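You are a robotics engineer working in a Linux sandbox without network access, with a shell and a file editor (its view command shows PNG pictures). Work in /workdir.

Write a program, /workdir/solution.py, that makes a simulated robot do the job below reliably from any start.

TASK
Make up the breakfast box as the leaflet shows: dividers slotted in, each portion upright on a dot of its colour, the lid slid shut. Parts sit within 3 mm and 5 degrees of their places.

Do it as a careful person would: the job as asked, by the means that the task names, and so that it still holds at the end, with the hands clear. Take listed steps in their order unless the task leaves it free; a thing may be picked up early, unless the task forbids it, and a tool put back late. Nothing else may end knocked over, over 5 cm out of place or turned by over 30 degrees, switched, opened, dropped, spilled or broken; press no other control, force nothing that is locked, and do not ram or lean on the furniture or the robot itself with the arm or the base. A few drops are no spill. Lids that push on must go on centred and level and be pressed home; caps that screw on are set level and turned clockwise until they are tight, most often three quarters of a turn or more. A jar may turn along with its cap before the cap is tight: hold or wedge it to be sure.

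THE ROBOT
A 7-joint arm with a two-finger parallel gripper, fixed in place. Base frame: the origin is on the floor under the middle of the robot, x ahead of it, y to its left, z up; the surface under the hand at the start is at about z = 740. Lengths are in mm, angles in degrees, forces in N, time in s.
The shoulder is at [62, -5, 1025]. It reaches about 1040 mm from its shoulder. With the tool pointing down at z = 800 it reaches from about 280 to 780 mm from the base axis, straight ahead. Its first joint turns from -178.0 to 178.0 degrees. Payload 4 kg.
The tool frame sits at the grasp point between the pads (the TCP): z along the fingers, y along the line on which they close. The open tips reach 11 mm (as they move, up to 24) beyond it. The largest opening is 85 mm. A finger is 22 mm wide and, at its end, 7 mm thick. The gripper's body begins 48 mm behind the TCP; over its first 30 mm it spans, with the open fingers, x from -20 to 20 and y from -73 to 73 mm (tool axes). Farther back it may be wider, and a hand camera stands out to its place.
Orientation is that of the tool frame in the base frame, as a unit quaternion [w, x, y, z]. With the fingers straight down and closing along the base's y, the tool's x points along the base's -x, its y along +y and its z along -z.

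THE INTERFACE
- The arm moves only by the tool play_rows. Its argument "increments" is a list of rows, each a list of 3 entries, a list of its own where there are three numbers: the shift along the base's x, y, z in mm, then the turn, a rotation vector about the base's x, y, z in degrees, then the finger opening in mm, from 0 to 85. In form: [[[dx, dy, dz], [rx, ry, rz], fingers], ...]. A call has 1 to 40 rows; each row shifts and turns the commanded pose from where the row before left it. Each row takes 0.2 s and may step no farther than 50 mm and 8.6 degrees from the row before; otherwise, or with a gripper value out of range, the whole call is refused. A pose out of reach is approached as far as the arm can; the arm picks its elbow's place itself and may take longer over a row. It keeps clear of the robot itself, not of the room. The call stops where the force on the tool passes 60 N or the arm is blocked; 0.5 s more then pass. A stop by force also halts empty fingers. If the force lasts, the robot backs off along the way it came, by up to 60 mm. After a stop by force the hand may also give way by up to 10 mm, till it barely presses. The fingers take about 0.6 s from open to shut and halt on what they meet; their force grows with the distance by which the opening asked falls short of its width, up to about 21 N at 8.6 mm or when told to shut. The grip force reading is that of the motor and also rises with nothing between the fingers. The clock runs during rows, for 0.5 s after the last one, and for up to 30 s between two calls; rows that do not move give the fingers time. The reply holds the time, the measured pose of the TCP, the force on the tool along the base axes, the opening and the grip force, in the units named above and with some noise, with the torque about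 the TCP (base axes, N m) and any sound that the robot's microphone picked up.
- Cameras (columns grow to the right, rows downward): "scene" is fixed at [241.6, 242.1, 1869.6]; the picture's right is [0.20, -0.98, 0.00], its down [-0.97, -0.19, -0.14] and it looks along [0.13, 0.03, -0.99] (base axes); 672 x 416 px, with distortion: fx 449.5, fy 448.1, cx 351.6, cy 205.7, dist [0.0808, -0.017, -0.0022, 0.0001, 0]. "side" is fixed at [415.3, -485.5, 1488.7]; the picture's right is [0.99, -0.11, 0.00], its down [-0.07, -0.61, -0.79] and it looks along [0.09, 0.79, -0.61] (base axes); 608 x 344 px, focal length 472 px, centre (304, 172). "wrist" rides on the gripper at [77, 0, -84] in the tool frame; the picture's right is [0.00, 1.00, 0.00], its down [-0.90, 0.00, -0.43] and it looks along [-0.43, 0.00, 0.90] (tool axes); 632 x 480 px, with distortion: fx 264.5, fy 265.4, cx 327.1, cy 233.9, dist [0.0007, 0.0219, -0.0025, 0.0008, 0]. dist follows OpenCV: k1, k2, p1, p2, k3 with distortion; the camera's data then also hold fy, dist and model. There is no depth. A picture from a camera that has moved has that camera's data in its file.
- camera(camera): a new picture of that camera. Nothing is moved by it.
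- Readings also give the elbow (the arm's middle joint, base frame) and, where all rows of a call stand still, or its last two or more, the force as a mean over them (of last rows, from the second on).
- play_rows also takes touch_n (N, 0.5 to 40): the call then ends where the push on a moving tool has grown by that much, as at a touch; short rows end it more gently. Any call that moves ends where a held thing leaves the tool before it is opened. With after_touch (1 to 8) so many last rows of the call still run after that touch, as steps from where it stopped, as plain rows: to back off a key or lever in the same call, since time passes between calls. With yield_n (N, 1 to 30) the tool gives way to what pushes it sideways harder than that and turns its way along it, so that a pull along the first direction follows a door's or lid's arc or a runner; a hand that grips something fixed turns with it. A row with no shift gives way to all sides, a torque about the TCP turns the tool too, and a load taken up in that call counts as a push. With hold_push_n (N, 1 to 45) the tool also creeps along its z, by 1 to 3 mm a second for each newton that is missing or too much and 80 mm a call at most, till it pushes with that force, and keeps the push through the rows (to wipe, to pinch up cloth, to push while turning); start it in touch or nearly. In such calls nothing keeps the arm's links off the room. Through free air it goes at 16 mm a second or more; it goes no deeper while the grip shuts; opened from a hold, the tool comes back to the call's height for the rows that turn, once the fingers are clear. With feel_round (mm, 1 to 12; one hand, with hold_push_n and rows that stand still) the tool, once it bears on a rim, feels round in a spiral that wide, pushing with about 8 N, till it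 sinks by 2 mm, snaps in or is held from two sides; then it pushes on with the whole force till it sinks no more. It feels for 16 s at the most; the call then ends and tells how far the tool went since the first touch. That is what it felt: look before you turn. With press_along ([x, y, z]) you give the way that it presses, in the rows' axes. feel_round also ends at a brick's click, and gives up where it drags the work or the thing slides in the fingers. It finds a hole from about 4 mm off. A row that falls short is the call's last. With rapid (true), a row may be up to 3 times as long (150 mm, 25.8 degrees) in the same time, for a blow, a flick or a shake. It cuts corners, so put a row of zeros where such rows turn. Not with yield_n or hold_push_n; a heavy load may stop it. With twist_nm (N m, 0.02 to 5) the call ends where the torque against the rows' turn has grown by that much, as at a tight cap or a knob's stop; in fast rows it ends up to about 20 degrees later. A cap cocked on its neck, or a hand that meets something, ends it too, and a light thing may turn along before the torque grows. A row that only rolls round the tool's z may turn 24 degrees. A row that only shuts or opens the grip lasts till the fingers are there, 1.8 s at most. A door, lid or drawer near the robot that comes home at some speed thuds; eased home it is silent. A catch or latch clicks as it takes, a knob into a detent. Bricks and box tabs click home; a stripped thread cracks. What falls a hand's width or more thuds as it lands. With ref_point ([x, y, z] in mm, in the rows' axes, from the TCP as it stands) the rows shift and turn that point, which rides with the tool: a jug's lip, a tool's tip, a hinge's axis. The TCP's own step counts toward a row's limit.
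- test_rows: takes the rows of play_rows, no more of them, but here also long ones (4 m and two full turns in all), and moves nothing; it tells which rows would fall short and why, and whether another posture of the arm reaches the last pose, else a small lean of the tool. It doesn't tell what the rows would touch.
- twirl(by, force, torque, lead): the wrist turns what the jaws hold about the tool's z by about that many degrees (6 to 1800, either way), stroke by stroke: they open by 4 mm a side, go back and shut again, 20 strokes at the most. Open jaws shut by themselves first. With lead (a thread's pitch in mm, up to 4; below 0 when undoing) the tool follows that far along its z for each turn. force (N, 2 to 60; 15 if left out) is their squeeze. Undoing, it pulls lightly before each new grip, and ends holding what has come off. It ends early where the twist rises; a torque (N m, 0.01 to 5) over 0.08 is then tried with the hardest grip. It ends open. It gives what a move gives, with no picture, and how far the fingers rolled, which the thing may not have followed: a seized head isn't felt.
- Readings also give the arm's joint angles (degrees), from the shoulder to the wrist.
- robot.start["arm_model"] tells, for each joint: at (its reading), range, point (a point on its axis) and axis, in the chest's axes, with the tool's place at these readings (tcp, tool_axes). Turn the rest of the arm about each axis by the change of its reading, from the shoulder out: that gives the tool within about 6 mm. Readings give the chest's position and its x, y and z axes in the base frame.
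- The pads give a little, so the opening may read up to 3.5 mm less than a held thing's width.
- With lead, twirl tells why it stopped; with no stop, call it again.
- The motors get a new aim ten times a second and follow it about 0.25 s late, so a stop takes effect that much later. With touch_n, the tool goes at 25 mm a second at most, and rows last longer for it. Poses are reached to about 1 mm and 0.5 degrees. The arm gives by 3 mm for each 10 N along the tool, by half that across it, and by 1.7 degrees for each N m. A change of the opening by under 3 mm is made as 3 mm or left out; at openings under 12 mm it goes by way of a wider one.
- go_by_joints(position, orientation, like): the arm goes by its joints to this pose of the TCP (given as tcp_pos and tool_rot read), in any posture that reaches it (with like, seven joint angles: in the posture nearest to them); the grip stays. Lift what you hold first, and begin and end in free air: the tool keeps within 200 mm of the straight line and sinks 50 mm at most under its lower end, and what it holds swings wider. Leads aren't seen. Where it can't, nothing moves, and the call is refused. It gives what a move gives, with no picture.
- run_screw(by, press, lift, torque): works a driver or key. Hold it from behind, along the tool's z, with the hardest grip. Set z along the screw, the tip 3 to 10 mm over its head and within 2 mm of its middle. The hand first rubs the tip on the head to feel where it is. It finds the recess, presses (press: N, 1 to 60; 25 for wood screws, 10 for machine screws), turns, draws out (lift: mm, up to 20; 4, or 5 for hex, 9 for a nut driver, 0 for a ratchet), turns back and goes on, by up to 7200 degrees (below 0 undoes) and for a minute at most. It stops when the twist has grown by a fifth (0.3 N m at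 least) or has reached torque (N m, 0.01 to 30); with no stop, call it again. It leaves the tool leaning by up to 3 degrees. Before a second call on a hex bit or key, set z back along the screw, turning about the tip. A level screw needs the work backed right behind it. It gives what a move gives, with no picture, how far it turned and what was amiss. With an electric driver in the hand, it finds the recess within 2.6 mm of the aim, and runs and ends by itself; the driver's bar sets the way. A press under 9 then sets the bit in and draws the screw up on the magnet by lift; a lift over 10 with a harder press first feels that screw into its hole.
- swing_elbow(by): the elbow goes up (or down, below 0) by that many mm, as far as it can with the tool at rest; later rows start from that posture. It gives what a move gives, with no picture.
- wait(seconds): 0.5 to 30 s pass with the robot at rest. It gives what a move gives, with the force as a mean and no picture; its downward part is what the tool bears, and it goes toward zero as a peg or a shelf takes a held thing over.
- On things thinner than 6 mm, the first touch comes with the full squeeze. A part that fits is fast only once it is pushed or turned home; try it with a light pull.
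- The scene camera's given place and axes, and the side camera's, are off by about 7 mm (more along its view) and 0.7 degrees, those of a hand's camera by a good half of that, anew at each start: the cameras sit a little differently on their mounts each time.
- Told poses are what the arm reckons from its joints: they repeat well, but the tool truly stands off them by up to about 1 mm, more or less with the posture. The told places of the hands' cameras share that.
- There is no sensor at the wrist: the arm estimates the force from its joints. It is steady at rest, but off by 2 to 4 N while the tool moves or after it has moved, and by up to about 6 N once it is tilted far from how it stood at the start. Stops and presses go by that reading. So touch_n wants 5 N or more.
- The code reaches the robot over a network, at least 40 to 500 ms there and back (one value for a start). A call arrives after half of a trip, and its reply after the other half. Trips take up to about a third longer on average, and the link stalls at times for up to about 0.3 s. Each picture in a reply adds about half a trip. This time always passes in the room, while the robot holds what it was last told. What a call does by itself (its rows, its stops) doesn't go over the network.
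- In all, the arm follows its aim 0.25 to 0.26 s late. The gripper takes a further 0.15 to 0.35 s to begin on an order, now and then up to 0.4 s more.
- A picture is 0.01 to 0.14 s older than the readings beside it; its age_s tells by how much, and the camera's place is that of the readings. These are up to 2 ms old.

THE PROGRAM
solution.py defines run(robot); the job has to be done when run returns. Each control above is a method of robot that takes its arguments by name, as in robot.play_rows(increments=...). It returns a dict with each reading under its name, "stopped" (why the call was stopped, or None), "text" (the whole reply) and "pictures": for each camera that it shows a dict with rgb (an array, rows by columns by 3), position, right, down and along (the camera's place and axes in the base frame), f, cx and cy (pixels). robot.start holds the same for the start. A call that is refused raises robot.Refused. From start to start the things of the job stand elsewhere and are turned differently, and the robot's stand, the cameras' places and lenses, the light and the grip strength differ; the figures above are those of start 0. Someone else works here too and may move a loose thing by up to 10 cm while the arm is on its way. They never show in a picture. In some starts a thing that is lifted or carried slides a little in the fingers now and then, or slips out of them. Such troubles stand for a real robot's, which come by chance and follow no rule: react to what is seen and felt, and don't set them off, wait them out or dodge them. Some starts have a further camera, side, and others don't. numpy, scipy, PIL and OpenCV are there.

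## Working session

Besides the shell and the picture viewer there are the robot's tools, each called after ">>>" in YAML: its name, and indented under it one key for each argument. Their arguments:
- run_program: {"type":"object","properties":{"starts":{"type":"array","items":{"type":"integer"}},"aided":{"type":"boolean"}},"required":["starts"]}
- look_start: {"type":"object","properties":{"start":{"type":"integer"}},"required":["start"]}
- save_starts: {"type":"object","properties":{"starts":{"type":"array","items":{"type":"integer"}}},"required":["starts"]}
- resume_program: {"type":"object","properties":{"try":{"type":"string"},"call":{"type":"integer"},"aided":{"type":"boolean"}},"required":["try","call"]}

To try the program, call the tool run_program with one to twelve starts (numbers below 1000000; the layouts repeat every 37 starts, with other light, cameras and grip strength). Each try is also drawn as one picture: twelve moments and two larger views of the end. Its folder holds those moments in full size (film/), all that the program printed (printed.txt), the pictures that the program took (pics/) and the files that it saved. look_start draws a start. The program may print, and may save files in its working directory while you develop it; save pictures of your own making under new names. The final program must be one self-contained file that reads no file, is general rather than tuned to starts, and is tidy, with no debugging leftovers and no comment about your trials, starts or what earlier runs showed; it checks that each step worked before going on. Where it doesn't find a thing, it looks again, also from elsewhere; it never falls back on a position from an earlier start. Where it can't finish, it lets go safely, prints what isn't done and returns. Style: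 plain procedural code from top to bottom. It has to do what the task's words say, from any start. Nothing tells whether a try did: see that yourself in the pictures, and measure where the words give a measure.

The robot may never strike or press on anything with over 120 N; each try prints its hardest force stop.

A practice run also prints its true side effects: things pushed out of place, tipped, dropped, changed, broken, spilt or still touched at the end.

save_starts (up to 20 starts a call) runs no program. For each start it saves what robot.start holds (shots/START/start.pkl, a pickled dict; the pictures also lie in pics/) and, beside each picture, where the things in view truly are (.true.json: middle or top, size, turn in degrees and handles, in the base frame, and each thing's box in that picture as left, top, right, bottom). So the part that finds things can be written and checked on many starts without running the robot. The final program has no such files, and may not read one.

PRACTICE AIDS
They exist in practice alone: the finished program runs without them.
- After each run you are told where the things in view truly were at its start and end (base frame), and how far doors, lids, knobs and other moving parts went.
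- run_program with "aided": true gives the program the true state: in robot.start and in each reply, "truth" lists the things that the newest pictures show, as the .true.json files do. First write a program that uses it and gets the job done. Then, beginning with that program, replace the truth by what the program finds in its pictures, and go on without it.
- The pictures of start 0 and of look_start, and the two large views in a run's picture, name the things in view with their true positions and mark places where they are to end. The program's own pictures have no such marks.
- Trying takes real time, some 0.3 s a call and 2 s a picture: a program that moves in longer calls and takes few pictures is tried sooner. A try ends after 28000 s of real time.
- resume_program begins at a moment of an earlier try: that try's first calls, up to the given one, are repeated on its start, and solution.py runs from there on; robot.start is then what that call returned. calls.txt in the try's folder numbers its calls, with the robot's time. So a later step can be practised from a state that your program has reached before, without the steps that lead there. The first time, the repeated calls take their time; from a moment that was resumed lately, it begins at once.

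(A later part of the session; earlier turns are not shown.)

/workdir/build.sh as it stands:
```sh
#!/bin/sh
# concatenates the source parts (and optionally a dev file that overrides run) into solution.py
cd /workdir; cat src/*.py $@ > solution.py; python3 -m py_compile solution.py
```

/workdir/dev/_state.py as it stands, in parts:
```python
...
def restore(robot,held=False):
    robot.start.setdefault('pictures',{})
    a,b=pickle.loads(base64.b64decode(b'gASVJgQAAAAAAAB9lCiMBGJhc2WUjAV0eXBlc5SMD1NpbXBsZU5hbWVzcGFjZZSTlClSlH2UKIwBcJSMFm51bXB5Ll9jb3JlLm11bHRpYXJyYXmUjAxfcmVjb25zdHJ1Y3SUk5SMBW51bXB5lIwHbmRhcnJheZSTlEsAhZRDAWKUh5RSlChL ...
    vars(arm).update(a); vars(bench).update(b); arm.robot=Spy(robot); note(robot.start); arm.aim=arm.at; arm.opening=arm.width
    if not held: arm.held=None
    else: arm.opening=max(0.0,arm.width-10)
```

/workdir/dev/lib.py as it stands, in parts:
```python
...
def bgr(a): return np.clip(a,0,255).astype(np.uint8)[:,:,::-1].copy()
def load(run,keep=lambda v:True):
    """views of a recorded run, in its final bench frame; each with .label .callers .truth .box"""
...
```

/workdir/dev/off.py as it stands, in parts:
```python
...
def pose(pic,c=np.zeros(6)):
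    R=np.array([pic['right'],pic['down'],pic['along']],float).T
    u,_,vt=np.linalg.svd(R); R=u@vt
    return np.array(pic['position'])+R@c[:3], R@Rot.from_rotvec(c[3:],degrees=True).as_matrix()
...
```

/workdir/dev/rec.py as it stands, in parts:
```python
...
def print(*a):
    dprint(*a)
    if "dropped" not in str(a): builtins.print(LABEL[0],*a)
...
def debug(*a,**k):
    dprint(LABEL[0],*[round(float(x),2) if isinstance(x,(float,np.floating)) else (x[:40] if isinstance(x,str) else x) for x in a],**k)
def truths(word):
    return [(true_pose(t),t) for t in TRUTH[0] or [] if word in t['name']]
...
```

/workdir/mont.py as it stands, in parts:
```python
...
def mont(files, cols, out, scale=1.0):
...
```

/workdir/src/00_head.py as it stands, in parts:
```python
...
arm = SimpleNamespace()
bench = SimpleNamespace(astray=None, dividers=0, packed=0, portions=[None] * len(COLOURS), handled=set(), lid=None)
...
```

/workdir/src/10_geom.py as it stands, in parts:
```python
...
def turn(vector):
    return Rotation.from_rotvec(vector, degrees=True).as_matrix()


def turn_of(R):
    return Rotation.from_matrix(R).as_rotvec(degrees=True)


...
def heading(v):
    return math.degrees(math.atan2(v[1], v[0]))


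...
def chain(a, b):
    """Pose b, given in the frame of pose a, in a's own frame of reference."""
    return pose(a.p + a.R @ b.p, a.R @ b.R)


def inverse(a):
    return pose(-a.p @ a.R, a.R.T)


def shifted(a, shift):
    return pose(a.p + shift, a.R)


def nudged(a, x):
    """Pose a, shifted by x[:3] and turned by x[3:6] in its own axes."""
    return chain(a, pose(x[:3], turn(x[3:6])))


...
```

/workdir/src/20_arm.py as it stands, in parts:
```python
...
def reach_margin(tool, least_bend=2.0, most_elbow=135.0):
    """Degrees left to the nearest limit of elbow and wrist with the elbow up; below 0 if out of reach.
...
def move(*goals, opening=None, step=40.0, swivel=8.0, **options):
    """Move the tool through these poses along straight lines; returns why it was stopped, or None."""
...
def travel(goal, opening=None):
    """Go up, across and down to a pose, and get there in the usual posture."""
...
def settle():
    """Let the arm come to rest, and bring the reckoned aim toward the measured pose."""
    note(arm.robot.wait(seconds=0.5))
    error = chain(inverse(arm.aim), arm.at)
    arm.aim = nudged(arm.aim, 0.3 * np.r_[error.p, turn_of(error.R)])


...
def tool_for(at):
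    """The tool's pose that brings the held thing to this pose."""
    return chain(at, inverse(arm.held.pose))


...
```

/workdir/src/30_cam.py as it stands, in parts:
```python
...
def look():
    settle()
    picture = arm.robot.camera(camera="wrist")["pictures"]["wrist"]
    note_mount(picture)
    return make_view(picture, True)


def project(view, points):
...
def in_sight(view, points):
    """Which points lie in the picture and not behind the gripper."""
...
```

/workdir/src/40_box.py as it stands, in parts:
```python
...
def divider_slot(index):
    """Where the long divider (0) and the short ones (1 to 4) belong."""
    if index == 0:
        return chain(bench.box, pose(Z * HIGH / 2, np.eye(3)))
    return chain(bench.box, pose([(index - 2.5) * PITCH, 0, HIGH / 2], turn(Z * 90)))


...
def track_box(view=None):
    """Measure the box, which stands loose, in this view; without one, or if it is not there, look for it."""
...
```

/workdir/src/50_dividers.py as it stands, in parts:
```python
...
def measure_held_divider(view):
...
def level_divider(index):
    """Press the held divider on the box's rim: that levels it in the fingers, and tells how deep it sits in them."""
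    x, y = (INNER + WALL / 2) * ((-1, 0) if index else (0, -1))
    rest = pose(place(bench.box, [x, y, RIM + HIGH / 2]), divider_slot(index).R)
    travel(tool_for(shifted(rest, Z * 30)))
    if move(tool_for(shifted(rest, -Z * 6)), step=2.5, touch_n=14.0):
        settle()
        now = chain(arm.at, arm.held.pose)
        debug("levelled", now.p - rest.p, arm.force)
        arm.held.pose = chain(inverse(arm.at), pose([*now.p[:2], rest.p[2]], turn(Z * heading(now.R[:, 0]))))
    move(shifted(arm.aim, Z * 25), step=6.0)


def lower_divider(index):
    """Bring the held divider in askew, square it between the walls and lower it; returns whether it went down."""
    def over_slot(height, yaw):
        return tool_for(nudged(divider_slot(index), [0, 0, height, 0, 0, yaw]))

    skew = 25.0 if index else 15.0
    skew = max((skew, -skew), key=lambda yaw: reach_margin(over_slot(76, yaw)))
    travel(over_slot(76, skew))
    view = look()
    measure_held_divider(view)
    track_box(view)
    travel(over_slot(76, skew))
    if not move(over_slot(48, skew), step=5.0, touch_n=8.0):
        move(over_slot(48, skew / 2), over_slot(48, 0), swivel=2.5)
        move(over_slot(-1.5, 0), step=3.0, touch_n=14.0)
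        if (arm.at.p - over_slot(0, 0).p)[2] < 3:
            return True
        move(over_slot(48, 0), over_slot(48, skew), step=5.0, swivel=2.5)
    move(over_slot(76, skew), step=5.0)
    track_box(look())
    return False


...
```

```bash
cd /workdir; for s in 95 98 105 106 108; do echo "=== $s"; cut -c1-210 runs/040_start$s/debug.txt | grep -v -E "^s[0-4] (hover|check) (0\.[89]|1)" ; done
```

```text
=== 95
s0 hover 0.68 [ 0.  -0.1 -0. ]
s1 hover 0.76 [-0.7  0.4 -0. ]
s1 check 0.75 [-0.   0.1 -0.4]
s2 hover 0.79 [-0.8  0.7  0.1]
s2 check 0.78 [ 0.   0.4 -0.5]
s3 hover 0.6 [-0.6 -0.2 -0. ]
s3 check 0.74 [ 0.   0.5 -0.4]
s4 hover 0.62 [-0.9 -0.3 -0.1]
s4 check 0.76 [ 0.   0.4 -0.5]
p2 set [ 0.8  0.7 -0.3] [0.6 1.7 3.5]
p4 at [469.9 -68.5  11.9] err [ 0.   0.3 -0.6] tilt 15.11 17
p5 held green  0.65 [-0.9 -0.3  2.6] [0.  0.5 0. ] true-seen [ 2.8  0.3 -2.3]
p5 held green  0.7 [ 0.1 -0.2 -0.2] [ 0.   0.1 -0. ] true-seen [ 2.1  0.8 -2.7]
p5 check 0.68 0.8 [ 1.5  0.9 -0. ]
p6 check 0.59 0.52 [-0.1  0.5 -0. ]
p8 top [1. 1. 1.] 0.0
p9 set [ 0.3 -0.8 -1. ] [-0.2  1.6  0.9]
shut grip [-1.  0.  0.] 8.0
shut box 0.86 [-0.8  0.1  0.4] -0.4
shut in 0.65 [-0.   0.2  0.3] [1.3 3.3 0.4]
shut gap 0.83 [133.9  -0.8  66. ]
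shut gap 0.77 [ 3.6 -0.1 66.2]
The breakfast box is made up.
box [-0.7  0.7  0. ] -0.2 stra -0.6,-0.0; marm -0.2,-0.5; plum 0.1,0.5; nut  0.5,0.1; bisc -0.6,-0.3; gree 1.1,0.3; grou 0.1,-0.1; crea 0.4,0.9; crea 0.1,1.2; suga -0.3,0.0; lid [ 4.5  0.  63.5]
box at [-0.6  0.5  0.7] -0.2 cpu 108
=== 98
s0 lag 96.8 [  0.1  66.2 -85.4] [  9.7  12.9 -68.8] [ 0.1 -3.4 -1.3]
s0 unwind it fell short [175.2, -30.0, 94.1, 121.8, 52.0, 57.5, -83.6]
s0 lag 99.6 [-33.3 -17.8  16. ] [ 0.2  2.3 -0.1] [ 0.1 -1.7 -0.2]
s0 hover 0.7 [-0.  -0.8  0. ]
s1 hover 0.55 [-0.6 -0.   0. ]
s1 check 0.74 [-0.   0.1 -0.4]
s2 hover 0.74 [-0.2 -0.5 -0. ]
s2 check 0.76 [ 0.   0.1 -0.3]
s3 hover 0.76 [ 0.2 -0.6  0. ]
   STOP s3 252.4 play_rows stopped in row 5: the force on the tool changed by as much a [ 32. -17.  82.]
s3 lag 264.1 [ 1.1  0.6 -5.6] [-0.1 -0.3  0.1] [ 2.  -5.2 12.1]
s3 check 0.74 [-0.  -0.4 -0.6]
s4 hover 0.72 [ 0.1 -0.5  0.1]
s4 check 0.75 [ 0.  -0.2 -0.5]
p2 held purple 0.43 [-0.6 -0.  -0.1] [0. 0. 0.] true-seen [ 1.6  0.4 13.9]
p2 held purple 0.48 [0.8 0.  8.9] [-0.   0.1 -0. ] true-seen [-0.6 -0.5  5.5]
p2 lag 498.1 [-0.5  0.7 -5.3] [-0.1 -0.1  0.1] [ 2.4 -2.7 10. ]
p2 set [-0.1  0.5  4.3] [ 2.3 -2.7  9.7]
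p3 held brown  0.6 [ 1.1 -0.2  0.2] [-0.  -0.1 -0. ] true-seen [-1.3  0.5  2.7]
p5 at [469.  -29.2  11.2] err [-0.4  0.3  0.5] tilt 15.82 18
p5 check 0.66 0.76 [ 0.7  1.4 -0. ]
p6 inspect 6 0.86 [-0.9 -0.2 -0.3]
Trouble: the white portion was missed
p7 top [1. 1. 1.] 0.0
p8 top [1. 1. 1.] 0.0
   STOP p8 867.1 play_rows stopped in row 13: the held thing left the tool; the command [138. -24. 124.]
Trouble: the white portion slipped out of the fingers
p8 top [1. 1. 1.] 0.0
shut grip [-1.   0.   0.2] 7.0
shut box 0.86 [ 0.  -0.2  0.4] -0.9
shut in 0.79 [-0.   0.2  0.2] [ 1.6 -1.3 -2. ]
shut gap 0.83 [134.2  -0.8  65.9]
shut gap 0.69 [ 3.6 -0.  66.1]
The breakfast box is made up.
box [0.8 0.9 0. ] 0.1 stra 0.1,0.7; marm 0.4,-0.4; plum 0.0,0.7; nut  0.4,-0.4; bisc 0.0,-0.7; gree 0.4,1.7; grou -0.7,0.7; crea 0.0,-0.0; crea -0.3,1.0; suga -0.3,-0.4; lid [ 4.1  0.1 62.7]
box at [0.5 1.  1.2] 0.2 cpu 133
=== 105
s1 check 0.69 [-0.   0.1 -0.7]
s2 check 0.63 [ 0.   0.2 -0.7]
s3 check 0.52 [-0.  -0.  -0.5]
s4 check 0.66 [ 0.   0.3 -0.5]
p1 top [1.] -5.85
p1 at [498.8  78.    4. ] err [ 0.2 -0.9  0.6] tilt 90.0 90
p1 held orange 0.68 [ 2.6 -0.   2.5] [ 0.  -0.3  0. ] true-seen [-0.  -0.4  1.4]
p1 top [1.] -5.89
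p1 at [351.9  -2.5  13. ] err [ 0.8 -0.9  0.6] tilt 90.0 90
p1 held orange 0.59 [-1.4  0.5  2.8] [ 0. -0.  0.] true-seen [ 1.3 -0.9 -2. ]
p1 top [1.] -5.54
p1 at [ 280.7 -187.6   13. ] err [ 0.3 -1.2  0.6] tilt 90.0 90
p1 top [1.  1.  0.8] 0.0
p4 at [ 471.  -116.5   11.9] err [ 0.7 -0.8  0.5] tilt 14.57 16
p4 check 0.68 0.83 [-1.2 -1.4 -0. ]
p5 top [1.] -2.57
p5 at [493.6   1.4   3.5] err [-0.3 -0.4  1.1] tilt 90.0 90
p5 top [1.] -3.08
p5 at [340.8  -2.8  12.5] err [ 0.3 -0.6  1.1] tilt 90.0 90
p5 top [1. 1. 1.] 0.0
p5 held green  0.69 [-1.1 -0.   2.7] [-0.   0.4  0. ] true-seen [ 1.9 -0.6 -0.9]
p5 set [ 0.5 -0.7 -0.6] [-2.2 -0.8  1.3]
p8 top [1. 1. 1.] 0.0
shut grip [-1.   0.  -0.3] 6.5
shut box 0.81 [-0.5  0.2  0.4] 0.74
shut in 0.93 [ 0.  -0.4  0.2] [-0.2  0.2 -1.6]
shut gap 0.83 [135.3  -0.3  66. ]
shut gap 0.75 [ 3.8 -0.  66.1]
The breakfast box is made up.
box [-0.8  0.2  0. ] -0.0 stra -1.1,-0.3; marm 0.6,-0.7; plum 0.3,-0.5; nut  -0.1,-0.2; bisc -1.1,-0.6; gree 1.3,0.8; grou -1.2,0.3; crea -0.1,0.6; crea -1.2,0.2; suga -1.6,0.5; lid [ 4.  -0.3 62.4]
box at [-0.4 -0.3  0.4] -0.4 cpu 134
=== 106
   STOP s0 147.4 play_rows stopped in row 16: the force on the tool changed by as much  [-0. -0. 60.]
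s0 held divide 0.78 [-0.   0.  -0.1] [0.  0.1 0.1] true-seen [ 0.4  0.6 -4.3]
   STOP s0 177.5 play_rows stopped in row 9: the force on the tool changed by as much a [ 0. -1. 81.]
s0 held divide 0.8 [-0.   0.  -0.1] [ 0.1  0.1 -0. ] true-seen [ 0.8 -0.  -6.6]
s1 hover 0.79 [ 0.1 -0.3  0. ]
s1 check 0.67 [-0.  -0.1 -0.6]
s2 check 0.77 [-0.   0.6 -0.5]
   STOP s3 363.8 play_rows stopped in row 6: the force on the tool changed by as much a [ 32. -17.  83.]
s3 lag 378.0 [ 1.6 -0.3 -6.1] [0.3 0.1 0.1] [ 2.  -1.1 10.4]
s3 check 0.56 [ 0.   0.3 -0.3]
s4 check 0.67 [-0.   0.5 -0.4]
p0 set [-0.5  0.8 -0.6] [0.8 1.6 0.3]
Trouble: the orange portion was missed
p1 top [1. 1. 1.] -4.38
p3 set [ 0.9 -0.4 -0.1] [0.4 0.9 1.8]
p6 at [ 469.2 -123.2   11.2] err [-1.3 -0.1  0.2] tilt 15.62 18
p6 check 0.79 0.69 [-1.2  1.4 -0. ]
p8 top [1. 1. 1.] 0.0
shut grip [-1.  0.  0.] 8.0
shut box 0.84 [-0.2  0.4  0.2] 1.38
shut in 0.69 [ 0.  -0.   0.1] [ 1.3  1.1 -1.8]
shut gap 0.83 [133.5  -0.4  66. ]
shut gap 0.81 [ 3.2  0.  66.3]
The breakfast box is made up.
box [-0.   0.9  0. ] 0.1 stra -0.9,0.2; marm 0.9,-0.4; plum -0.2,-1.0; nut  1.6,-0.2; bisc -0.2,-0.2; gree -0.1,-0.1; grou -0.5,1.4; crea 0.2,0.1; crea 0.6,0.0; suga 0.6,-0.5; lid [ 4.1 -0.1 62.9]
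box at [-0.   0.5  0.9] -0.1 cpu 125
=== 108
s0 hover 0.7 [ 0.  -0.3 -0. ]
s1 hover 0.59 [-0.3  0.3 -0. ]
s1 check 0.79 [ 0.   0.4 -0.5]
s2 hover 0.68 [ 0.1 -0.2  0.1]
s2 check 0.79 [ 0.   0.1 -0.6]
s3 hover 0.68 [ 0.  -0.4  0. ]
s3 check 0.76 [ 0.   0.6 -0.7]
s4 hover 0.74 [-0.1 -0.4  0.1]
p5 top [1.] -2.98
p5 at [ 496.1 -190.3    3.5] err [0.9 0.6 0.9] tilt 90.0 90
   STOP p5 692.5 play_rows stopped in row 2: the force on the tool changed by as much a [ 281. -144.   28.]
p5 set [ 0.1 -0.1  1.8] [-0.1 -0.2  1.3]
p5 top [1.] -2.98
p5 at [ 278.8 -141.1   12.5] err [0.  0.6 0.9] tilt 90.0 90
p5 held green  0.66 [ 1.7 -0.   2.3] [-0.  -0.6 -0. ] true-seen [-1.1  1.1  1.1]
p5 set [-0.4  0.9  1.4] [-0.7 -1.1  7.5]
p5 top [1. 1. 1.] 0.0
p7 at [467.4  10.7   9.4] err [0.6 0.9 0.8] tilt 16.77 19
p7 set [0.3 0.6 0.4] [-1.  -2.5  3.2]
p7 top [1. 1. 1.] 0.0
p8 top [1. 1. 1.] 0.0
Trouble: the white portion was missed
p8 top [1. 1. 1.] 0.0
p9 held pink p 0.66 [-1.1 -0.3  2.7] [-0.   0.4  0. ] true-seen [ 1.3  0.6 -1.1]
p9 check 0.73 0.61 [-1.4  1.3 -0. ]
shut grip [-1.   0.   0.1] 7.5
shut box 0.83 [-1.1 -0.   0.2] -0.3
shut in 0.7 [ 0.  -0.3 -0.1] [ 0.5  0.5 -0.5]
shut gap 0.83 [133.4  -0.4  66.1]
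shut gap 0.75 [ 3.4  0.6 66.3]
The breakfast box is made up.
box [-0.5 -0.1  0. ] 0.1 stra 0.6,0.7; marm 0.2,0.7; plum -0.1,-0.7; nut  0.2,-1.5; bisc 1.3,-0.0; gree 1.3,0.3; grou -1.2,1.0; crea 0.2,0.3; crea -0.1,-0.4; suga -0.9,1.0; lid [ 4.1  0.1 62.6]
box at [-0.1  0.7  1. ] -0.1 cpu 134
```

```bash
cd /workdir && for s in 111 114 116 118 120; do echo "=== $s"; cut -c1-210 runs/040_start$s/debug.txt | grep -v -E "^s[0-4] (hover|check) (0\.[6789]|1)| top |^shut (grip|box|gap)|not found" ; done
```

```text
=== 111
p0 at [500.5 -53.3   4. ] err [-0.4 -1.5 -0.4] tilt 90.0 90
p0 set [ 0.1 -0.9 -0.8] [-1.3 -0.3  0.7]
p0 at [397.3 -87.1  13. ] err [ 0.2 -0.3 -0.4] tilt 90.0 90
p0 hover 0.04 -0.56 [ 1.3  1.2 -0. ] room 29.16 tilt 0.0
Trouble: the red portion is no longer where it was
p3 check 0.58 0.76 [ 0.2 -0.1 -0. ]
shut held lid 0.77 [-0.1  0.1 -0.3] [-0.4  1.8  1.1] true-seen None
shut held lid 0.74 [-0.6  0.2  0.1] [ 0.4 -1.8 -1. ] true-seen None
shut in 0.79 [0.  0.2 0.2] [ 0.4 -1.5 -3.1]
The breakfast box is made up.
box [-0.7  1.   0. ] -0.0 stra 0.0,-0.5; marm 0.4,-1.0; plum 0.0,-0.7; nut  -0.3,-0.5; bisc 0.0,0.4; gree 0.3,-0.1; grou -0.1,0.1; crea -0.5,0.3; crea -0.1,-0.2; suga -0.5,0.0; lid [ 3.7 -0.6 63.4]
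box at [-0.2 -0.4  1. ] -0.2 cpu 139
=== 114
s2 hover 0.55 [-0.1 -0.3  0.1]
p0 set [ 0.6  0.5 -0.5] [-2.7  0.6  2. ]
p0 check 0.64 0.35 [-8.1  5.9 -0. ]
p0 at [-136.6   38.7   23.3] err [-9.4  5.2  0.6] tilt 0.0 0
Trouble: there is no way to take the red portion
Not done: the red portion, the orange portion, the purple portion, the brown portion, the yellow portion, the green portion, the black portion, the white portion, the white portion, the pink portion, the lid
box [-0.6  0.8  0. ] -0.5 stra 1.1,-0.3; marm 365.7,-121.7; plum 275.7,-188.8; nut  345.3,-21.4; bisc 107.8,1.4; gree 368.0,11.6 TILT 90; grou 164.2,27.2; crea 266.1,-22.0; crea 190.2,-195.7; suga 115.3,8.9; li
box at [-0.5  0.5  0.3] -0.1 cpu 488
=== 116
s1 check 0.55 [ 0.  -0.1 -0.5]
p1 at [499.8  45.2   4. ] err [-0.5 -0.4  0.7] tilt 90.0 90
p1 hover 0.53 0.47 [ 0.8  0.1 -0. ] room 3.65 tilt 50.0
p1 at [ 343.5 -130.3   13. ] err [-0.3 -0.1  0.7] tilt 90.0 90
p1 at [ 246.9 -145.3   13. ] err [-0.7  0.4  0.7] tilt 90.0 90
p1 set [ 0.7 -0.2  0.8] [0.2 0.9 1.6]
p5 held green  0.67 [-0.1 -0.1  2.8] [-0.   0.4  0. ] true-seen [ 1.7  0.3 -0.6]
p5 check 0.78 0.82 [ 1.7  1.9 -0. ]
p5 hover 0.74 0.49 [-0.3 -0.2 -0. ] room 0.27 tilt 0.0
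p5 set [-0.3  1.  -0.3] [-1.   0.7  0. ]
p6 inspect 6 0.9 [-0.9  0.1  0.8]
p8 set [ 0.3 -0.8 -0.9] [ 0.6 -0.8 -0.2]
p9 check 0.78 0.69 [-1.6  1.4 -0. ]
shut in 0.76 [-0.   0.4 -0. ] [ 0.7  1.8 -0.7]
The breakfast box is made up.
box [0.3 0.3 0. ] -0.3 stra 0.6,-0.0; marm 0.9,-0.5; plum -0.8,-0.2; nut  -0.5,-0.6; bisc -0.9,-0.3; gree -0.6,0.3; grou -0.9,0.6; crea -0.6,0.2; suga -1.3,0.7; lid [ 3.5 -0.7 62.3]
box at [0.1 0.5 1.1] -0.3 cpu 128
=== 118
s4 held divide 0.73 [0.3 0.4 0.1] [ 0.  -0.1  0. ] true-seen [-0.6 -0.8 -2.9]
   STOP s4 303.1 play_rows stopped in row 6: the force on the tool changed by as much a [ 95. -18.  82.]
   STOP s4 317.2 play_rows stopped in row 15: the force on the tool changed by as much  [-162.  -14.  104.]
s4 levelled [0.3 0.3 2.1] [ 0.4 -0.5  1.5]
s4 held divide 0.71 [ 1.1 -0.1  0.1] [ 0.  -0.  -0.1] true-seen [-1.6 -0.3 -4.3]
   STOP s4 333.6 play_rows stopped in row 8: the force on the tool changed by as much a [ 95. -20.  81.]
s4 lag 346.7 [ 0.8 -0.4 -5.8] [ 0.1 -0.2 -0.3] [ 1.1 -0.9  8.6]
s4 held divide 0.68 [ 0.8 -0.   0.1] [-0. -0. -0.] true-seen [-2.5 -0.9 -4.7]
   STOP s4 360.6 play_rows stopped in row 7: the force on the tool changed by as much a [ 95. -21.  82.]
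s4 lag 373.6 [ 0.2  0.4 -5.7] [ 0.  -0.5  0.2] [ 0.4 -0.8  9.7]
s4 held divide 0.72 [0.6 0.  0.1] [ 0.  -0.  -0.1] true-seen [-2.8 -0.6 -4.9]
   STOP s4 387.5 play_rows stopped in row 7: the force on the tool changed by as much a [ 96. -25.  82.]
s4 lag 400.6 [ 0.1 -0.2 -5.9] [ 0.  -0.2 -0.1] [ 1.3 -0.7  9.8]
Trouble: the divider does not go down into its slots
s4 far [-352.9  -72.2   13.1] 0.32
s4 near [-352.7  -72.7   14.9] 0.36
s4 fit [-352.2  -72.1   14.7] 0.95 rise 90.0 [0.  0.1]
s4 rack 0.0 [0. 0. 0.]
s4 rack 0.59 [ 7.2 -0.1  0. ]
s4 lag 480.2 [ 0.8 -0.3 -6.3] [-0.  0. -0.] [ 2.3 -1.6 10.3]
p2 at [ 492.  -153.2    4. ] err [-0.1 -0.5  0.1] tilt 90.0 90
p2 at [ 219.9 -197.4   13. ] err [0.7 0.8 0.1] tilt 90.0 90
p2 held purple 0.57 [-1.2  0.8  2.7] [ 0. -0.  0.] true-seen [ 1.1 -1.  -1.5]
   STOP p2 746.9 play_rows stopped in row 5: the held thing left the tool; the commande [ 253. -183.  124.]
Trouble: the purple portion slipped out of the fingers
p2 at [ 235.5 -193.8   13. ] err [0.7 0.2 0.1] tilt 90.0 90
p3 held brown  0.48 [-1.9  0.3  2.9] [0.  0.2 0. ] true-seen [ 1.9 -0.7 -3. ]
p3 held brown  0.47 [ 0.8  0.  -0.1] [ 0. -0. -0.] true-seen [ 1.7 -0.8 -2.8]
p3 set [-0.1  0.7 -1.5] [ 0.3 -0.7  1.2]
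p3 check 0.72 0.79 [-0.4  1.6 -0. ]
   STOP p4 1011.4 play_rows stopped in row 17: the held thing left the tool; the command [258.  38. 124.]
Trouble: the yellow portion slipped out of the fingers
p6 at [489.8  78.8   3.5] err [-0.   0.3  0.6] tilt 90.0 90
p6 held black  0.43 [2.2 0.5 8.2] [-0.   0.1 -0. ] true-seen [ 1.2 -0.8  0.5]
p6 held black  0.65 [-0.6 -0.1  2.7] [-0.   0.3 -0. ] true-seen [ 1.6 -0.7 -2.5]
p6 at [362.5 -99.8  12.5] err [-0.2  0.   0.6] tilt 90.0 90
p6 held black  0.57 [-1.8  0.3  2.1] [ 0.   0.1 -0. ] true-seen [ 1.3 -0.3 -1.4]
p6 set [-1.2 -0.   0.2] [0.6 0.1 1.9]
p7 held white  0.55 [2.4 0.3 0.3] [ 0.  -0.1  0. ] true-seen [-1.6 -1.   2.6]
p7 set [0.1 0.2 1.9] [ 0.1 -0.6  3.6]
p7 check 0.73 0.78 [ 0.3 -1.5  0. ]
p8 set [ 0.6 -0.7 -0.5] [-0.7  0.6  1.5]
Trouble: the pink portion was missed
shut in 0.8 [ 0.  -0.3  0.2] [ 0.8 -0.4 -0.5]
The breakfast box is made up.
box [ 0.8 -3.4  0. ] -2.7 stra 0.2,-0.4; marm 0.6,-0.9; plum -0.3,-1.4; nut  -0.8,1.6; bisc -0.2,-0.3; gree 0.4,-0.1; grou 0.1,0.1; crea 1.0,-0.9; crea -0.1,-2.5; suga 0.6,0.7; lid [ 4.  -0.4 62.9]
box at [ 1.3 -3.5  0.9] -2.4 cpu 168
=== 120
   STOP s4 280.2 play_rows stopped in row 6: the force on the tool changed by as much a [ 95. -19.  83.]
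s4 lag 292.5 [ 1.4  0.  -7.4] [ 0.2 -0.6 -0.1] [ 1.5 -0.5 11.8]
   STOP s4 305.4 play_rows stopped in row 6: the force on the tool changed by as much a [ 96. -18.  82.]
s4 lag 317.7 [ 1.6 -0.1 -7.8] [ 0.3 -0.6  0.1] [ 0.2  1.3 11.9]
   STOP s4 330.8 play_rows stopped in row 8: the force on the tool changed by as much a [ 96. -18.  78.]
s4 lag 343.2 [ 1.1 -0.1 -8.3] [ 0.3 -0.4  0.2] [ 0.8  1.5 11.5]
   STOP s4 356.1 play_rows stopped in row 7: the force on the tool changed by as much a [ 97. -19.  80.]
s4 lag 368.3 [ 1.4 -0.6 -8.1] [ 0.4 -0.2 -0.2] [ 1.   0.6 11.2]
Trouble: the divider does not go down into its slots
s4 far [-352.5  -71.4   14.2] 0.32
s4 near [-352.2  -72.5   14.3] 0.39
s4 fit [-352.5  -72.    14.6] 0.92 rise 90.0 [0.  0.2]
s4 rack 0.0 [0. 0. 0.]
s4 rack 0.59 [7.9 0.1 0. ]
s4 lag 437.8 [ 0.7 -0.3 -8. ] [ 0.1 -0.4  0.3] [ 1.3 -0.4 10.7]
   STOP s4 450.8 play_rows stopped in row 7: the force on the tool changed by as much a [ 96. -20.  83.]
s4 lag 462.8 [ 1.8 -0.9 -7.7] [ 0.  -0.5 -0.1] [ 1.9  0.1 12.1]
   STOP s4 475.7 play_rows stopped in row 6: the force on the tool changed by as much a [ 96. -20.  82.]
s4 lag 487.7 [ 1.8  0.4 -7.9] [ 0.1 -0.9  0. ] [-1.3  1.  10.8]
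p3 held brown  0.28 [ 0.1 -0.4  9. ] [-0.  -0.3  0. ] true-seen [ 0.4 -0.3  5. ]
p3 held brown  0.67 [0.2 0.2 5.9] [ 0.   0.3 -0. ] true-seen [ 0.7 -0.4 -0.7]
shut in 0.79 [-0.   0.3  0.2] [ 0.8  1.6 -2.1]
The breakfast box is made up.
box [1.  0.2 0. ] -0.2 stra 0.6,-0.3; marm 0.2,-0.0; plum -0.8,-0.5; nut  -0.5,0.5; bisc -0.9,0.8; gree -0.6,0.0; grou -0.9,0.3; crea 0.1,0.6; crea -0.2,-0.5; suga 0.1,-0.9; lid [ 3.5 -1.  62.4]
box at [1.3 0.3 1.4] -0.1 cpu 123
```

```bash
cd /workdir && cat dev/mkresume.py; awk '$0 ~ /2[6-9][0-9]\./' runs/040_start120/calls.txt | cut -c1-150 | head -50; ls runs/040_start120 runs/040_start120/pics | head -20; cat dev/t53.py
```

```text
"""python3 dev/mkresume.py RUN TIME: writes dev/_state.py with the program's state at that robot time"""
import sys,pickle,glob,base64
run,t=sys.argv[1],float(sys.argv[2])
d=pickle.load(open(glob.glob(f'/workdir/runs/{run}*')[0]+'/views.pkl','rb'))
v=[v for v in d['views'] if v['time']<=t][-1]
a={k:d['arm'][k] for k in ('base','shoulder','camera_error','gain','mount')}; a['mounts']=[a['mount']]*30; a['held']=v['held']
b=dict(box=v['box'],portions=v['portions'],packed=v['packed'],dividers=v['dividers'],lid=v['lid'])
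open('/workdir/dev/_state.py','w').write(f'''
import base64
def restore(robot,held=False):
    robot.start.setdefault('pictures',{{}})
    a,b=pickle.loads(base64.b64decode({base64.b64encode(pickle.dumps((a,b)))!r}))
    vars(arm).update(a); vars(bench).update(b); arm.robot=Spy(robot); note(robot.start); arm.aim=arm.at; arm.opening=arm.width
    if not held: arm.held=None
    else: arm.opening=max(0.0,arm.width-10)
''')
print(v['label'],v['callers'],v['time'],v['held'] and v['held'].name)
167 260.8 s play_rows
168 261.9 s play_rows
169 264.3 s play_rows
170 265.7 s play_rows
171 267.4 s play_rows
172 271.2 s play_rows
173 272.3 s wait
174 272.6 s camera
175 273.5 s play_rows
176 275.3 s play_rows
177 278.4 s play_rows
178 280.2 s play_rows
179 283.4 s play_rows
180 285.3 s play_rows
181 286.4 s wait
182 286.5 s camera
183 288.9 s play_rows
184 292.5 s play_rows
185 294.1 s play_rows
186 296.6 s play_rows
187 297.7 s wait
188 297.9 s camera
189 298.9 s play_rows
runs/040_start120:
calls.txt
debug.txt
film
film.png
pics
printed.txt
solution.py
views.pkl

runs/040_start120/pics:
000_scene.json
000_scene.png
000_side.json
000_side.png
000_wrist.json
000_wrist.png
004_wrist.json
004_wrist.png
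008_wrist.json
exec(open('/workdir/dev/lib.py').read())
run=sys.argv[1]; t0,t1=eval(sys.argv[2])
V=[v for v in load(run,lambda v:t0<=v.time<=t1) if t0<=v.time<=t1 and v.on_hand]
for v in V: print(v.time,v.callers[1:4],v.tool.p.round(0))
mont([bgr(v.rgb) for v in V[:9]],3,'/workdir/v/a.png',0.62)
```

```bash
cd /workdir && python3 dev/mkresume.py 040_start120 280 && cat > dev/r3.py <<'E'
def run(robot):
    restore(robot,True)
    builtins.print(robot.start['text'][:700])
    for c in ('wrist','side','scene'):
        o=robot.camera(camera=c)
        for t in o.get('truth',[]):
            if 'divider' in t['name'] and c=='wrist': builtins.print(t['name'],chain(arm.base,pose(t['centre'],np.eye(3))).p,t['yaw'],t['tilt'])
    builtins.print(arm.at.p,arm.force,arm.base.R@o['wrist_torque'] if 'wrist_torque' in o else None,bench.box.p,chain(arm.at,arm.held.pose).p,turn_of(chain(arm.at,arm.held.pose).R))
E
./build.sh dev/rec.py dev/_state.py dev/r3.py
```

```text
s4 ['look', 'lower_divider', 'slot_divider', 'attempt', 'attempt'] 272.3 divider
```

>>> resume_program:
  try: "040_start120"
  call: 178
  aided: true

```text
start 120: the program ran to its end; ended at 281 s after 3 calls; force stops 0; side effects: bb cross0 is still touched; picture: runs/041_start120/film.png
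truly, at the start (base frame, mm): long divider middle [300.0, 455.0, 770.0], turned -45.0 degrees; short divider middle [69.0, 723.0, 770.0], turned 45.0 degrees; short divider middle [98.0, 694.0, 770.0], turned 45.0 degrees; short divider middle [128.0, 664.0, 770.0], turned 45.0 degrees; short divider middle [158.0, 634.0, 770.0], turned 45.0 degrees; strawberry jam jar middle [500.0, 180.0, 772.0], turned 133.0 degrees; marmalade jar middle [467.0, 120.0, 772.0], turned 0.0 degrees; plum jam jar middle [603.0, 346.0, 772.0], turned -22.0 degrees; nut spread jar middle [618.0, 82.0, 763.0], turned 65.0 degrees; biscuit roll middle [559.0, 382.0, 772.0], turned -45.0 degrees; green tea tin middle [466.0, 274.0, 771.0], turned 23.0 degrees; ground coffee tin middle [706.0, 245.0, 771.0], turned -71.0 degrees; creamer tub middle [663.0, 137.0, 760.0], turned 152.0 degrees; creamer tub middle [550.0, 298.0, 769.0], turned 164.0 degrees; sugar drum middle [517.0, 68.0, 769.0], turned 66.0 degrees; sliding lid middle [233.0, 389.0, 760.0], turned -45.0 degrees
truly, at the end (base frame, mm): long divider middle [370.0, 526.0, 772.0], turned -45.0 degrees; short divider middle [438.0, 458.0, 817.0], turned 45.0 degrees; short divider middle [393.0, 503.0, 772.0], turned 45.0 degrees; short divider middle [348.0, 549.0, 772.0], turned 45.0 degrees; short divider middle [303.0, 594.0, 772.0], turned 45.0 degrees; strawberry jam jar middle [500.0, 180.0, 772.0], turned 133.0 degrees; marmalade jar middle [467.0, 120.0, 772.0], turned 0.0 degrees; plum jam jar middle [603.0, 346.0, 772.0], turned -22.0 degrees; nut spread jar middle [618.0, 82.0, 763.0], turned 65.0 degrees; biscuit roll middle [559.0, 382.0, 772.0], turned -45.0 degrees; green tea tin middle [466.0, 274.0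, 771.0], turned 23.0 degrees; ground coffee tin middle [706.0, 245.0, 771.0], turned -71.0 degrees; creamer tub middle [663.0, 137.0, 760.0], turned 152.0 degrees; creamer tub middle [550.0, 298.0, 769.0], turned 164.0 degrees; sugar drum middle [517.0, 68.0, 769.0], turned 66.0 degrees; sliding lid middle [233.0, 389.0, 760.0], turned -45.0 degrees
time: 280.2
tcp_pos: [424.1, 444.6, 838.4]
tool_rot: [-0.017, 0.924, 0.38, 0.043]
force: [0.0, 0.4, 0.9]
wrist_torque: [-0.2, 0.01, -0.06]
gripper_width: 3.9
grasp_force: 31.2
joint angles: [50.9, 43.7, 0.0, 81.9, 0.8, 49.2, -6.7]
elbow: [247.1, 222.0, 1328.9]
joints allow a turn about the tool's z of: [210.0, -220.0]
chest position: [0.0, -0.0, 1024.6]
chest axes: [[1.0, 0.0, 0.0], [0.0, 1.0, 0.0], [0.0, 0.0, 1.0]]
stopped in row 6: the force on the tool changed by as much as was asked; the commanded pose now lies on the row's line, as far along as the tool got
long divider [-0.4 -0.1 16.4] -45.0 0
short divider [95.8  0.1 61.4] 45.0 4
short divider [32.1 -0.  16.4] 45.0 0
short divider [-32.2   0.6  16.4] 45.0 0
short divider [-95.9   0.5  16.4] 45.0 0
[ 95.4 -19.2  82.8] [-0.3  0.3  0.9] None [ 0.  -0.1  0.1] [95.5 -0.  59.4] [ 0.2 -0.3 89.8]
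```

```bash
cd /workdir && cat > dev/t58.py <<'E'
exec(open('/workdir/dev/lib.py').read())
V=load('040_start120',lambda v:v.label[:3] in('cal','s0','s1'))
A=[v for v in V if v.label[:3]=='cal' and v.on_hand][2:5:2]+[v for v in V if v.label=='s0' and 'check_divider' in v.callers]+[v for v in V if v.label=='s1' and 'check_divider' in v.callers]
mont([bgr(v.rgb) for v in A],2,'/workdir/v/a.png',1.2)
E
python3 dev/t58.py && echo ok
```

```text
ok
```

View /workdir/v/a.png

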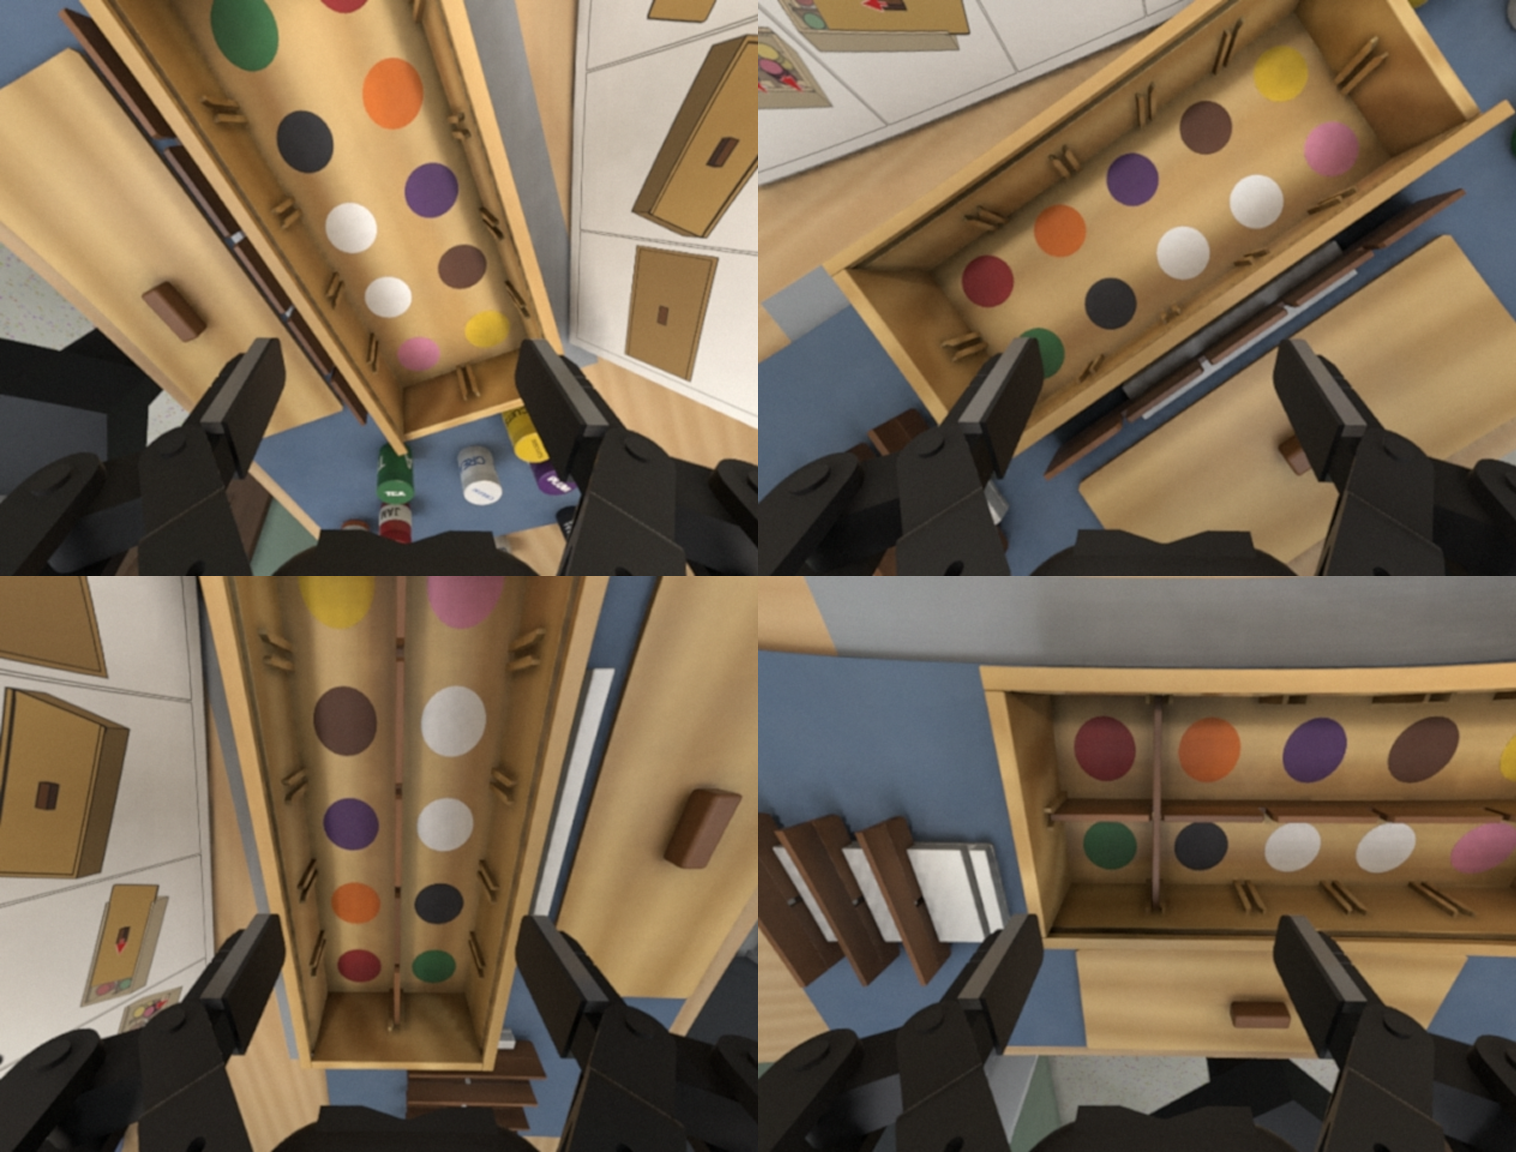

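```bash
cd /workdir && cat > dev/t58.py <<'E'
exec(open('/workdir/dev/lib.py').read())
V=load('040_start120',lambda v:v.label[:3] in('cal','s0','s1','s2','s3'))
V=[v for v in V if v.on_hand and v.rgb is not None]
ims=[]
for (u,side) in ((96,1),(96,-1),(32,1)):
    P=np.array([u,side*60,36.]); c=[]
    for v in V:
        e=v.camera.p-P; d=np.linalg.norm(e)
        if in_sight(v,P[None])[0] and -side*e[1]/d>0.3 and v.held is None: c.append((d/(-side*e[1]/d),v))
    for _,v in sorted(c,key=lambda a:a[0])[:2]:
        g=np.stack(np.meshgrid(np.arange(-20,20,0.125)+u,np.arange(66,-2,-0.125)),-1)
        pts=np.stack([g[...,0],np.full(g.shape[:2],side*60.),g[...,1]],-1)
        im=bgr(cv2.remap(v.rgb,project(v,pts).astype(np.float32),None,cv2.INTER_CUBIC)*1.4)
        for h in range(0,66,4): y=int((66-h)*8); cv2.line(im,(0,y),(25,y),(255,255,255),1); cv2.putText(im,str(h),(28,y+4),0,0.4,(255,255,255))
        for k in (-2,2): cv2.line(im,(160+k*8,520),(160+k*8,544),(0,255,0),1)
        ims.append(im); print(u,side,(v.camera.p-P).round())
mont(ims,6,'/workdir/v/a.png',0.8)
E
python3 dev/t58.py && echo ok
```

```text
96 1 [-22. -58. 168.]
96 1 [-89. -81. 178.]
96 -1 [-67. 118. 169.]
96 -1 [-22.  62. 168.]
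32 1 [  43. -157.  148.]
32 1 [-25. -81. 178.]
ok
```

View /workdir/v/a.png

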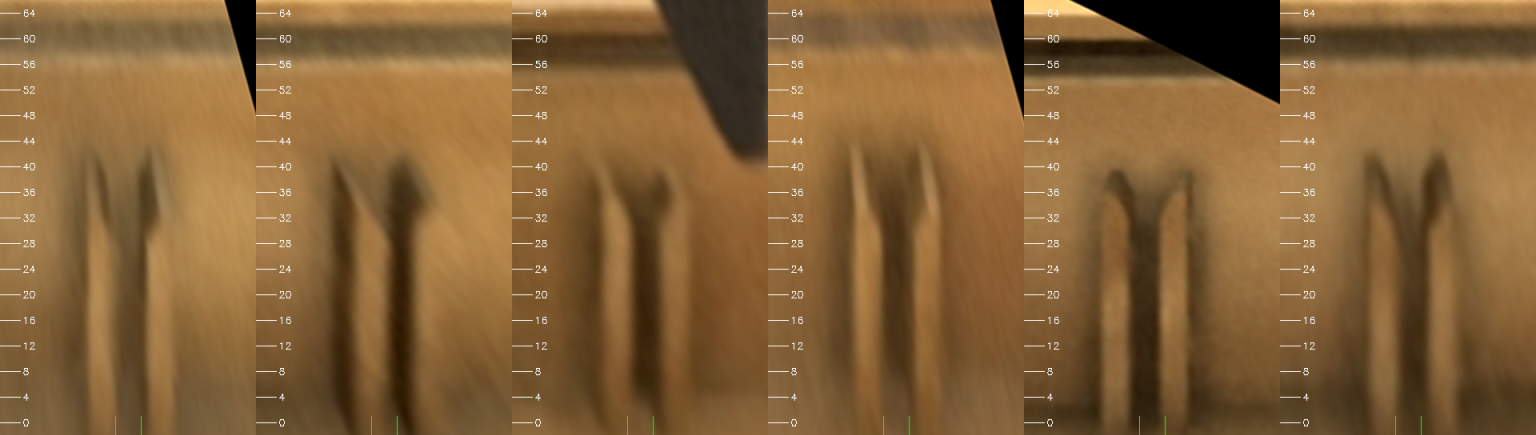

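```bash
cd /workdir && python3 - <<'E'
p='src/50_dividers.py'; s=open(p).read()
old=s[s.index("    if move(tool_for(shifted(rest, -Z * 6))"):s.index("def lower_divider(")]
new='''    move(tool_for(shifted(rest, -Z * 8)), step=2.5, touch_n=9.0)
    settle()
    now = chain(arm.at, arm.held.pose)
    debug("levelled", now.p - rest.p, arm.force)
    arm.held.pose = chain(inverse(arm.at), pose([*now.p[:2], rest.p[2]], turn(Z * heading(now.R[:, 0]))))
    move(shifted(arm.aim, Z * 25), step=6.0)


'''
s=s.replace(old,new); open(p,'w').write(s)
E
cat > dev/r3.py <<'E'
def run(robot):
    restore(robot,True); index=bench.dividers
    def tr():
        t=min(truths('divider'),key=lambda a:np.linalg.norm(a[0].p-chain(arm.at,arm.held.pose).p)); return t[0].p-chain(arm.at,arm.held.pose).p,t[1]['tilt']
    for h,b in ((48,0),(42,0),(48,-0.7),(42,-0.7),(42,-1.4),(42,0.7),(42,-0.7),(42,0),(42,-1.4)):
        def over_slot(height, yaw, bias=0.0):
            return tool_for(shifted(nudged(divider_slot(index), [0, 0, height, 0, 0, yaw]),Y*bias))
        skew = max((25, -25), key=lambda yaw: reach_margin(over_slot(76, yaw)))
        travel(over_slot(76, skew)); view=look(); measure_held_divider(view); track_box(view); travel(over_slot(76, skew))
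        move(over_slot(h, skew,b), step=5.0, touch_n=8.0)
        move(over_slot(h, skew / 2,b), over_slot(h, 0,b), swivel=2.5)
        look(); a=tr(); e=arm.at.p-arm.aim.p; f=arm.force
        st=move(over_slot(-1.5, 0,b), step=3.0, touch_n=14.0); look(); z=(arm.at.p - over_slot(0, 0).p)
        builtins.print(h,b,'sq',a,e,f,'end',z,tr(),bench.box.p)
        move(over_slot(h, 0,b), over_slot(h, skew), step=5.0, swivel=2.5); move(over_slot(76, skew), step=5.0); track_box(look())
        level_divider(index)
E
./build.sh dev/rec.py dev/_state.py dev/r3.py
```

```text
(no output)
```

>>> resume_program:
  try: "040_start120"
  call: 174
  aided: true

```text
start 120: the program crashed; ended at 501 s after 148 calls; force stops 0; side effects: bb cross0 is still touched; picture: runs/042_start120/film.png
truly, at the start (base frame, mm): long divider middle [300.0, 455.0, 770.0], turned -45.0 degrees; short divider middle [69.0, 723.0, 770.0], turned 45.0 degrees; short divider middle [98.0, 694.0, 770.0], turned 45.0 degrees; short divider middle [128.0, 664.0, 770.0], turned 45.0 degrees; short divider middle [158.0, 634.0, 770.0], turned 45.0 degrees; strawberry jam jar middle [500.0, 180.0, 772.0], turned 133.0 degrees; marmalade jar middle [467.0, 120.0, 772.0], turned 0.0 degrees; plum jam jar middle [603.0, 346.0, 772.0], turned -22.0 degrees; nut spread jar middle [618.0, 82.0, 763.0], turned 65.0 degrees; biscuit roll middle [559.0, 382.0, 772.0], turned -45.0 degrees; green tea tin middle [466.0, 274.0, 771.0], turned 23.0 degrees; ground coffee tin middle [706.0, 245.0, 771.0], turned -71.0 degrees; creamer tub middle [663.0, 137.0, 760.0], turned 152.0 degrees; creamer tub middle [550.0, 298.0, 769.0], turned 164.0 degrees; sugar drum middle [517.0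, 68.0, 769.0], turned 66.0 degrees; sliding lid middle [233.0, 389.0, 760.0], turned -45.0 degrees
truly, at the end (base frame, mm): long divider middle [406.0, 539.0, 807.0], turned -71.0 degrees; short divider middle [436.0, 452.0, 849.0], turned 19.0 degrees; short divider middle [416.0, 509.0, 812.0], turned 19.0 degrees; short divider middle [396.0, 569.0, 802.0], turned 19.0 degrees; short divider middle [375.0, 628.0, 793.0], turned 19.0 degrees; strawberry jam jar middle [500.0, 180.0, 772.0], turned 133.0 degrees; marmalade jar middle [467.0, 120.0, 772.0], turned 0.0 degrees; plum jam jar middle [603.0, 346.0, 772.0], turned -22.0 degrees; nut spread jar middle [618.0, 82.0, 763.0], turned 65.0 degrees; biscuit roll middle [559.0, 382.0, 772.0], turned -45.0 degrees; green tea tin middle [466.0, 274.0, 771.0], turned 23.0 degrees; ground coffee tin middle [706.0, 245.0, 771.0], turned -71.0 degrees; creamer tub middle [663.0, 137.0, 760.0], turned 152.0 degrees; creamer tub middle [550.0, 298.0, 769.0], turned 164.0 degrees; sugar drum middle [517.0, 68.0, 769.0], turned 66.0 degrees; sliding lid middle [233.0, 389.0, 760.0], turned -45.0 degrees
48 0 sq (array([-0. ,  0.4,  1.1]), 1) [-0.2  0.  -0.1] [-0.8  0.1  0. ] end [-0.7 -0.2 43.1] (array([-0.1, -0.2,  1.7]), 4) [-0.   0.  -0.4]
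42 0 sq (array([-0.1, -0.2,  3.4]), 3) [-0.9  0.1  0.2] [0.1 1.6 1.1] end [-1.4 -0.  37.3] (array([ 0.1, -0. ,  3.5]), 3) [ 0.3  0.7 -0.3]
48 -0.7 sq (array([-0.1, -0.1,  3.5]), 4) [-0.2  0.1  0.2] [-0.1  0.1  1.2] end [-0.1 -0.3 39.2] (array([-0.4, -0.4,  4.5]), 4) [ 1.6  1.8 -0.4]
42 -0.7 sq (array([-0.2, -0.5,  4.2]), 3) [-0.7 -0.1 -0.5] [-0.2  1.1 -0.1] end [-0.9 -0.8 37.8] (array([-1. ,  0.2,  3.8]), 3) [ 1.6  1.8 -0.2]
42 -1.4 sq (array([-0.7, -1. ,  3.9]), 3) [-0.1  0.2 -0.2] [-0.9  3.7  2. ] end [-0.8 -0.9 37.3] (array([ 0. , -1. ,  4.4]), 3) [ 1.8  1.8 -0.3]
42 0.7 sq (array([-0.4, -1.5,  4. ]), 4) [ 0.2 -0.2 -0.1] [0.3 1.  0.2] end [-0.   0.5 39.1] (array([-0.1, -1.6,  4.7]), 4) [ 2.6  0.3 -0.4]
42 -0.7 sq (array([ 0.3, -2.2,  4. ]), 4) [ 0.4 -0.3 -0.3] [-0.   2.7  0. ] end [ 0.9 -1.3 39.6] (array([-0.1, -1.9,  4. ]), 4) [ 2.3  0.1 -0.4]
42 0 sq (array([ 0.2, -2.8,  2. ]), 1) [ 0.2 -0.1 -0.2] [-1.4  3.1  0. ] end [ 0.3 -0.1 -1.3] (array([-0.5, -2.1,  2. ]), 1) [ 3.3 -1.3 -0.3]
Traceback (most recent call last):
  File "solution.py", line 2323, in run
    move(over_slot(h, 0,b), over_slot(h, skew), step=5.0, swivel=2.5); move(over_slot(76, skew), step=5.0); track_box(look())
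                                                                                                            ~~~~~~~~~^^^^^^^^
  File "solution.py", line 904, in track_box
    view = look_at(known.p + Z * 30, distance, outward_yaw(known.p) + yaw, tilt)
  File "solution.py", line 703, in look_at
    if tool.p[2] > 100 and reach_margin(tool, 20.0, 127.0) > 2 and clearance(tool, 85.0, []) > 15 and not shunned(tool):
                                                                                                          ~~~~~~~^^^^^^
  File "solution.py", line 415, in shunned
    for failed, radius in arm.shunned)
                          ^^^^^^^^^^^
AttributeError: 'types.SimpleNamespace' object has no attribute 'shunned'
```

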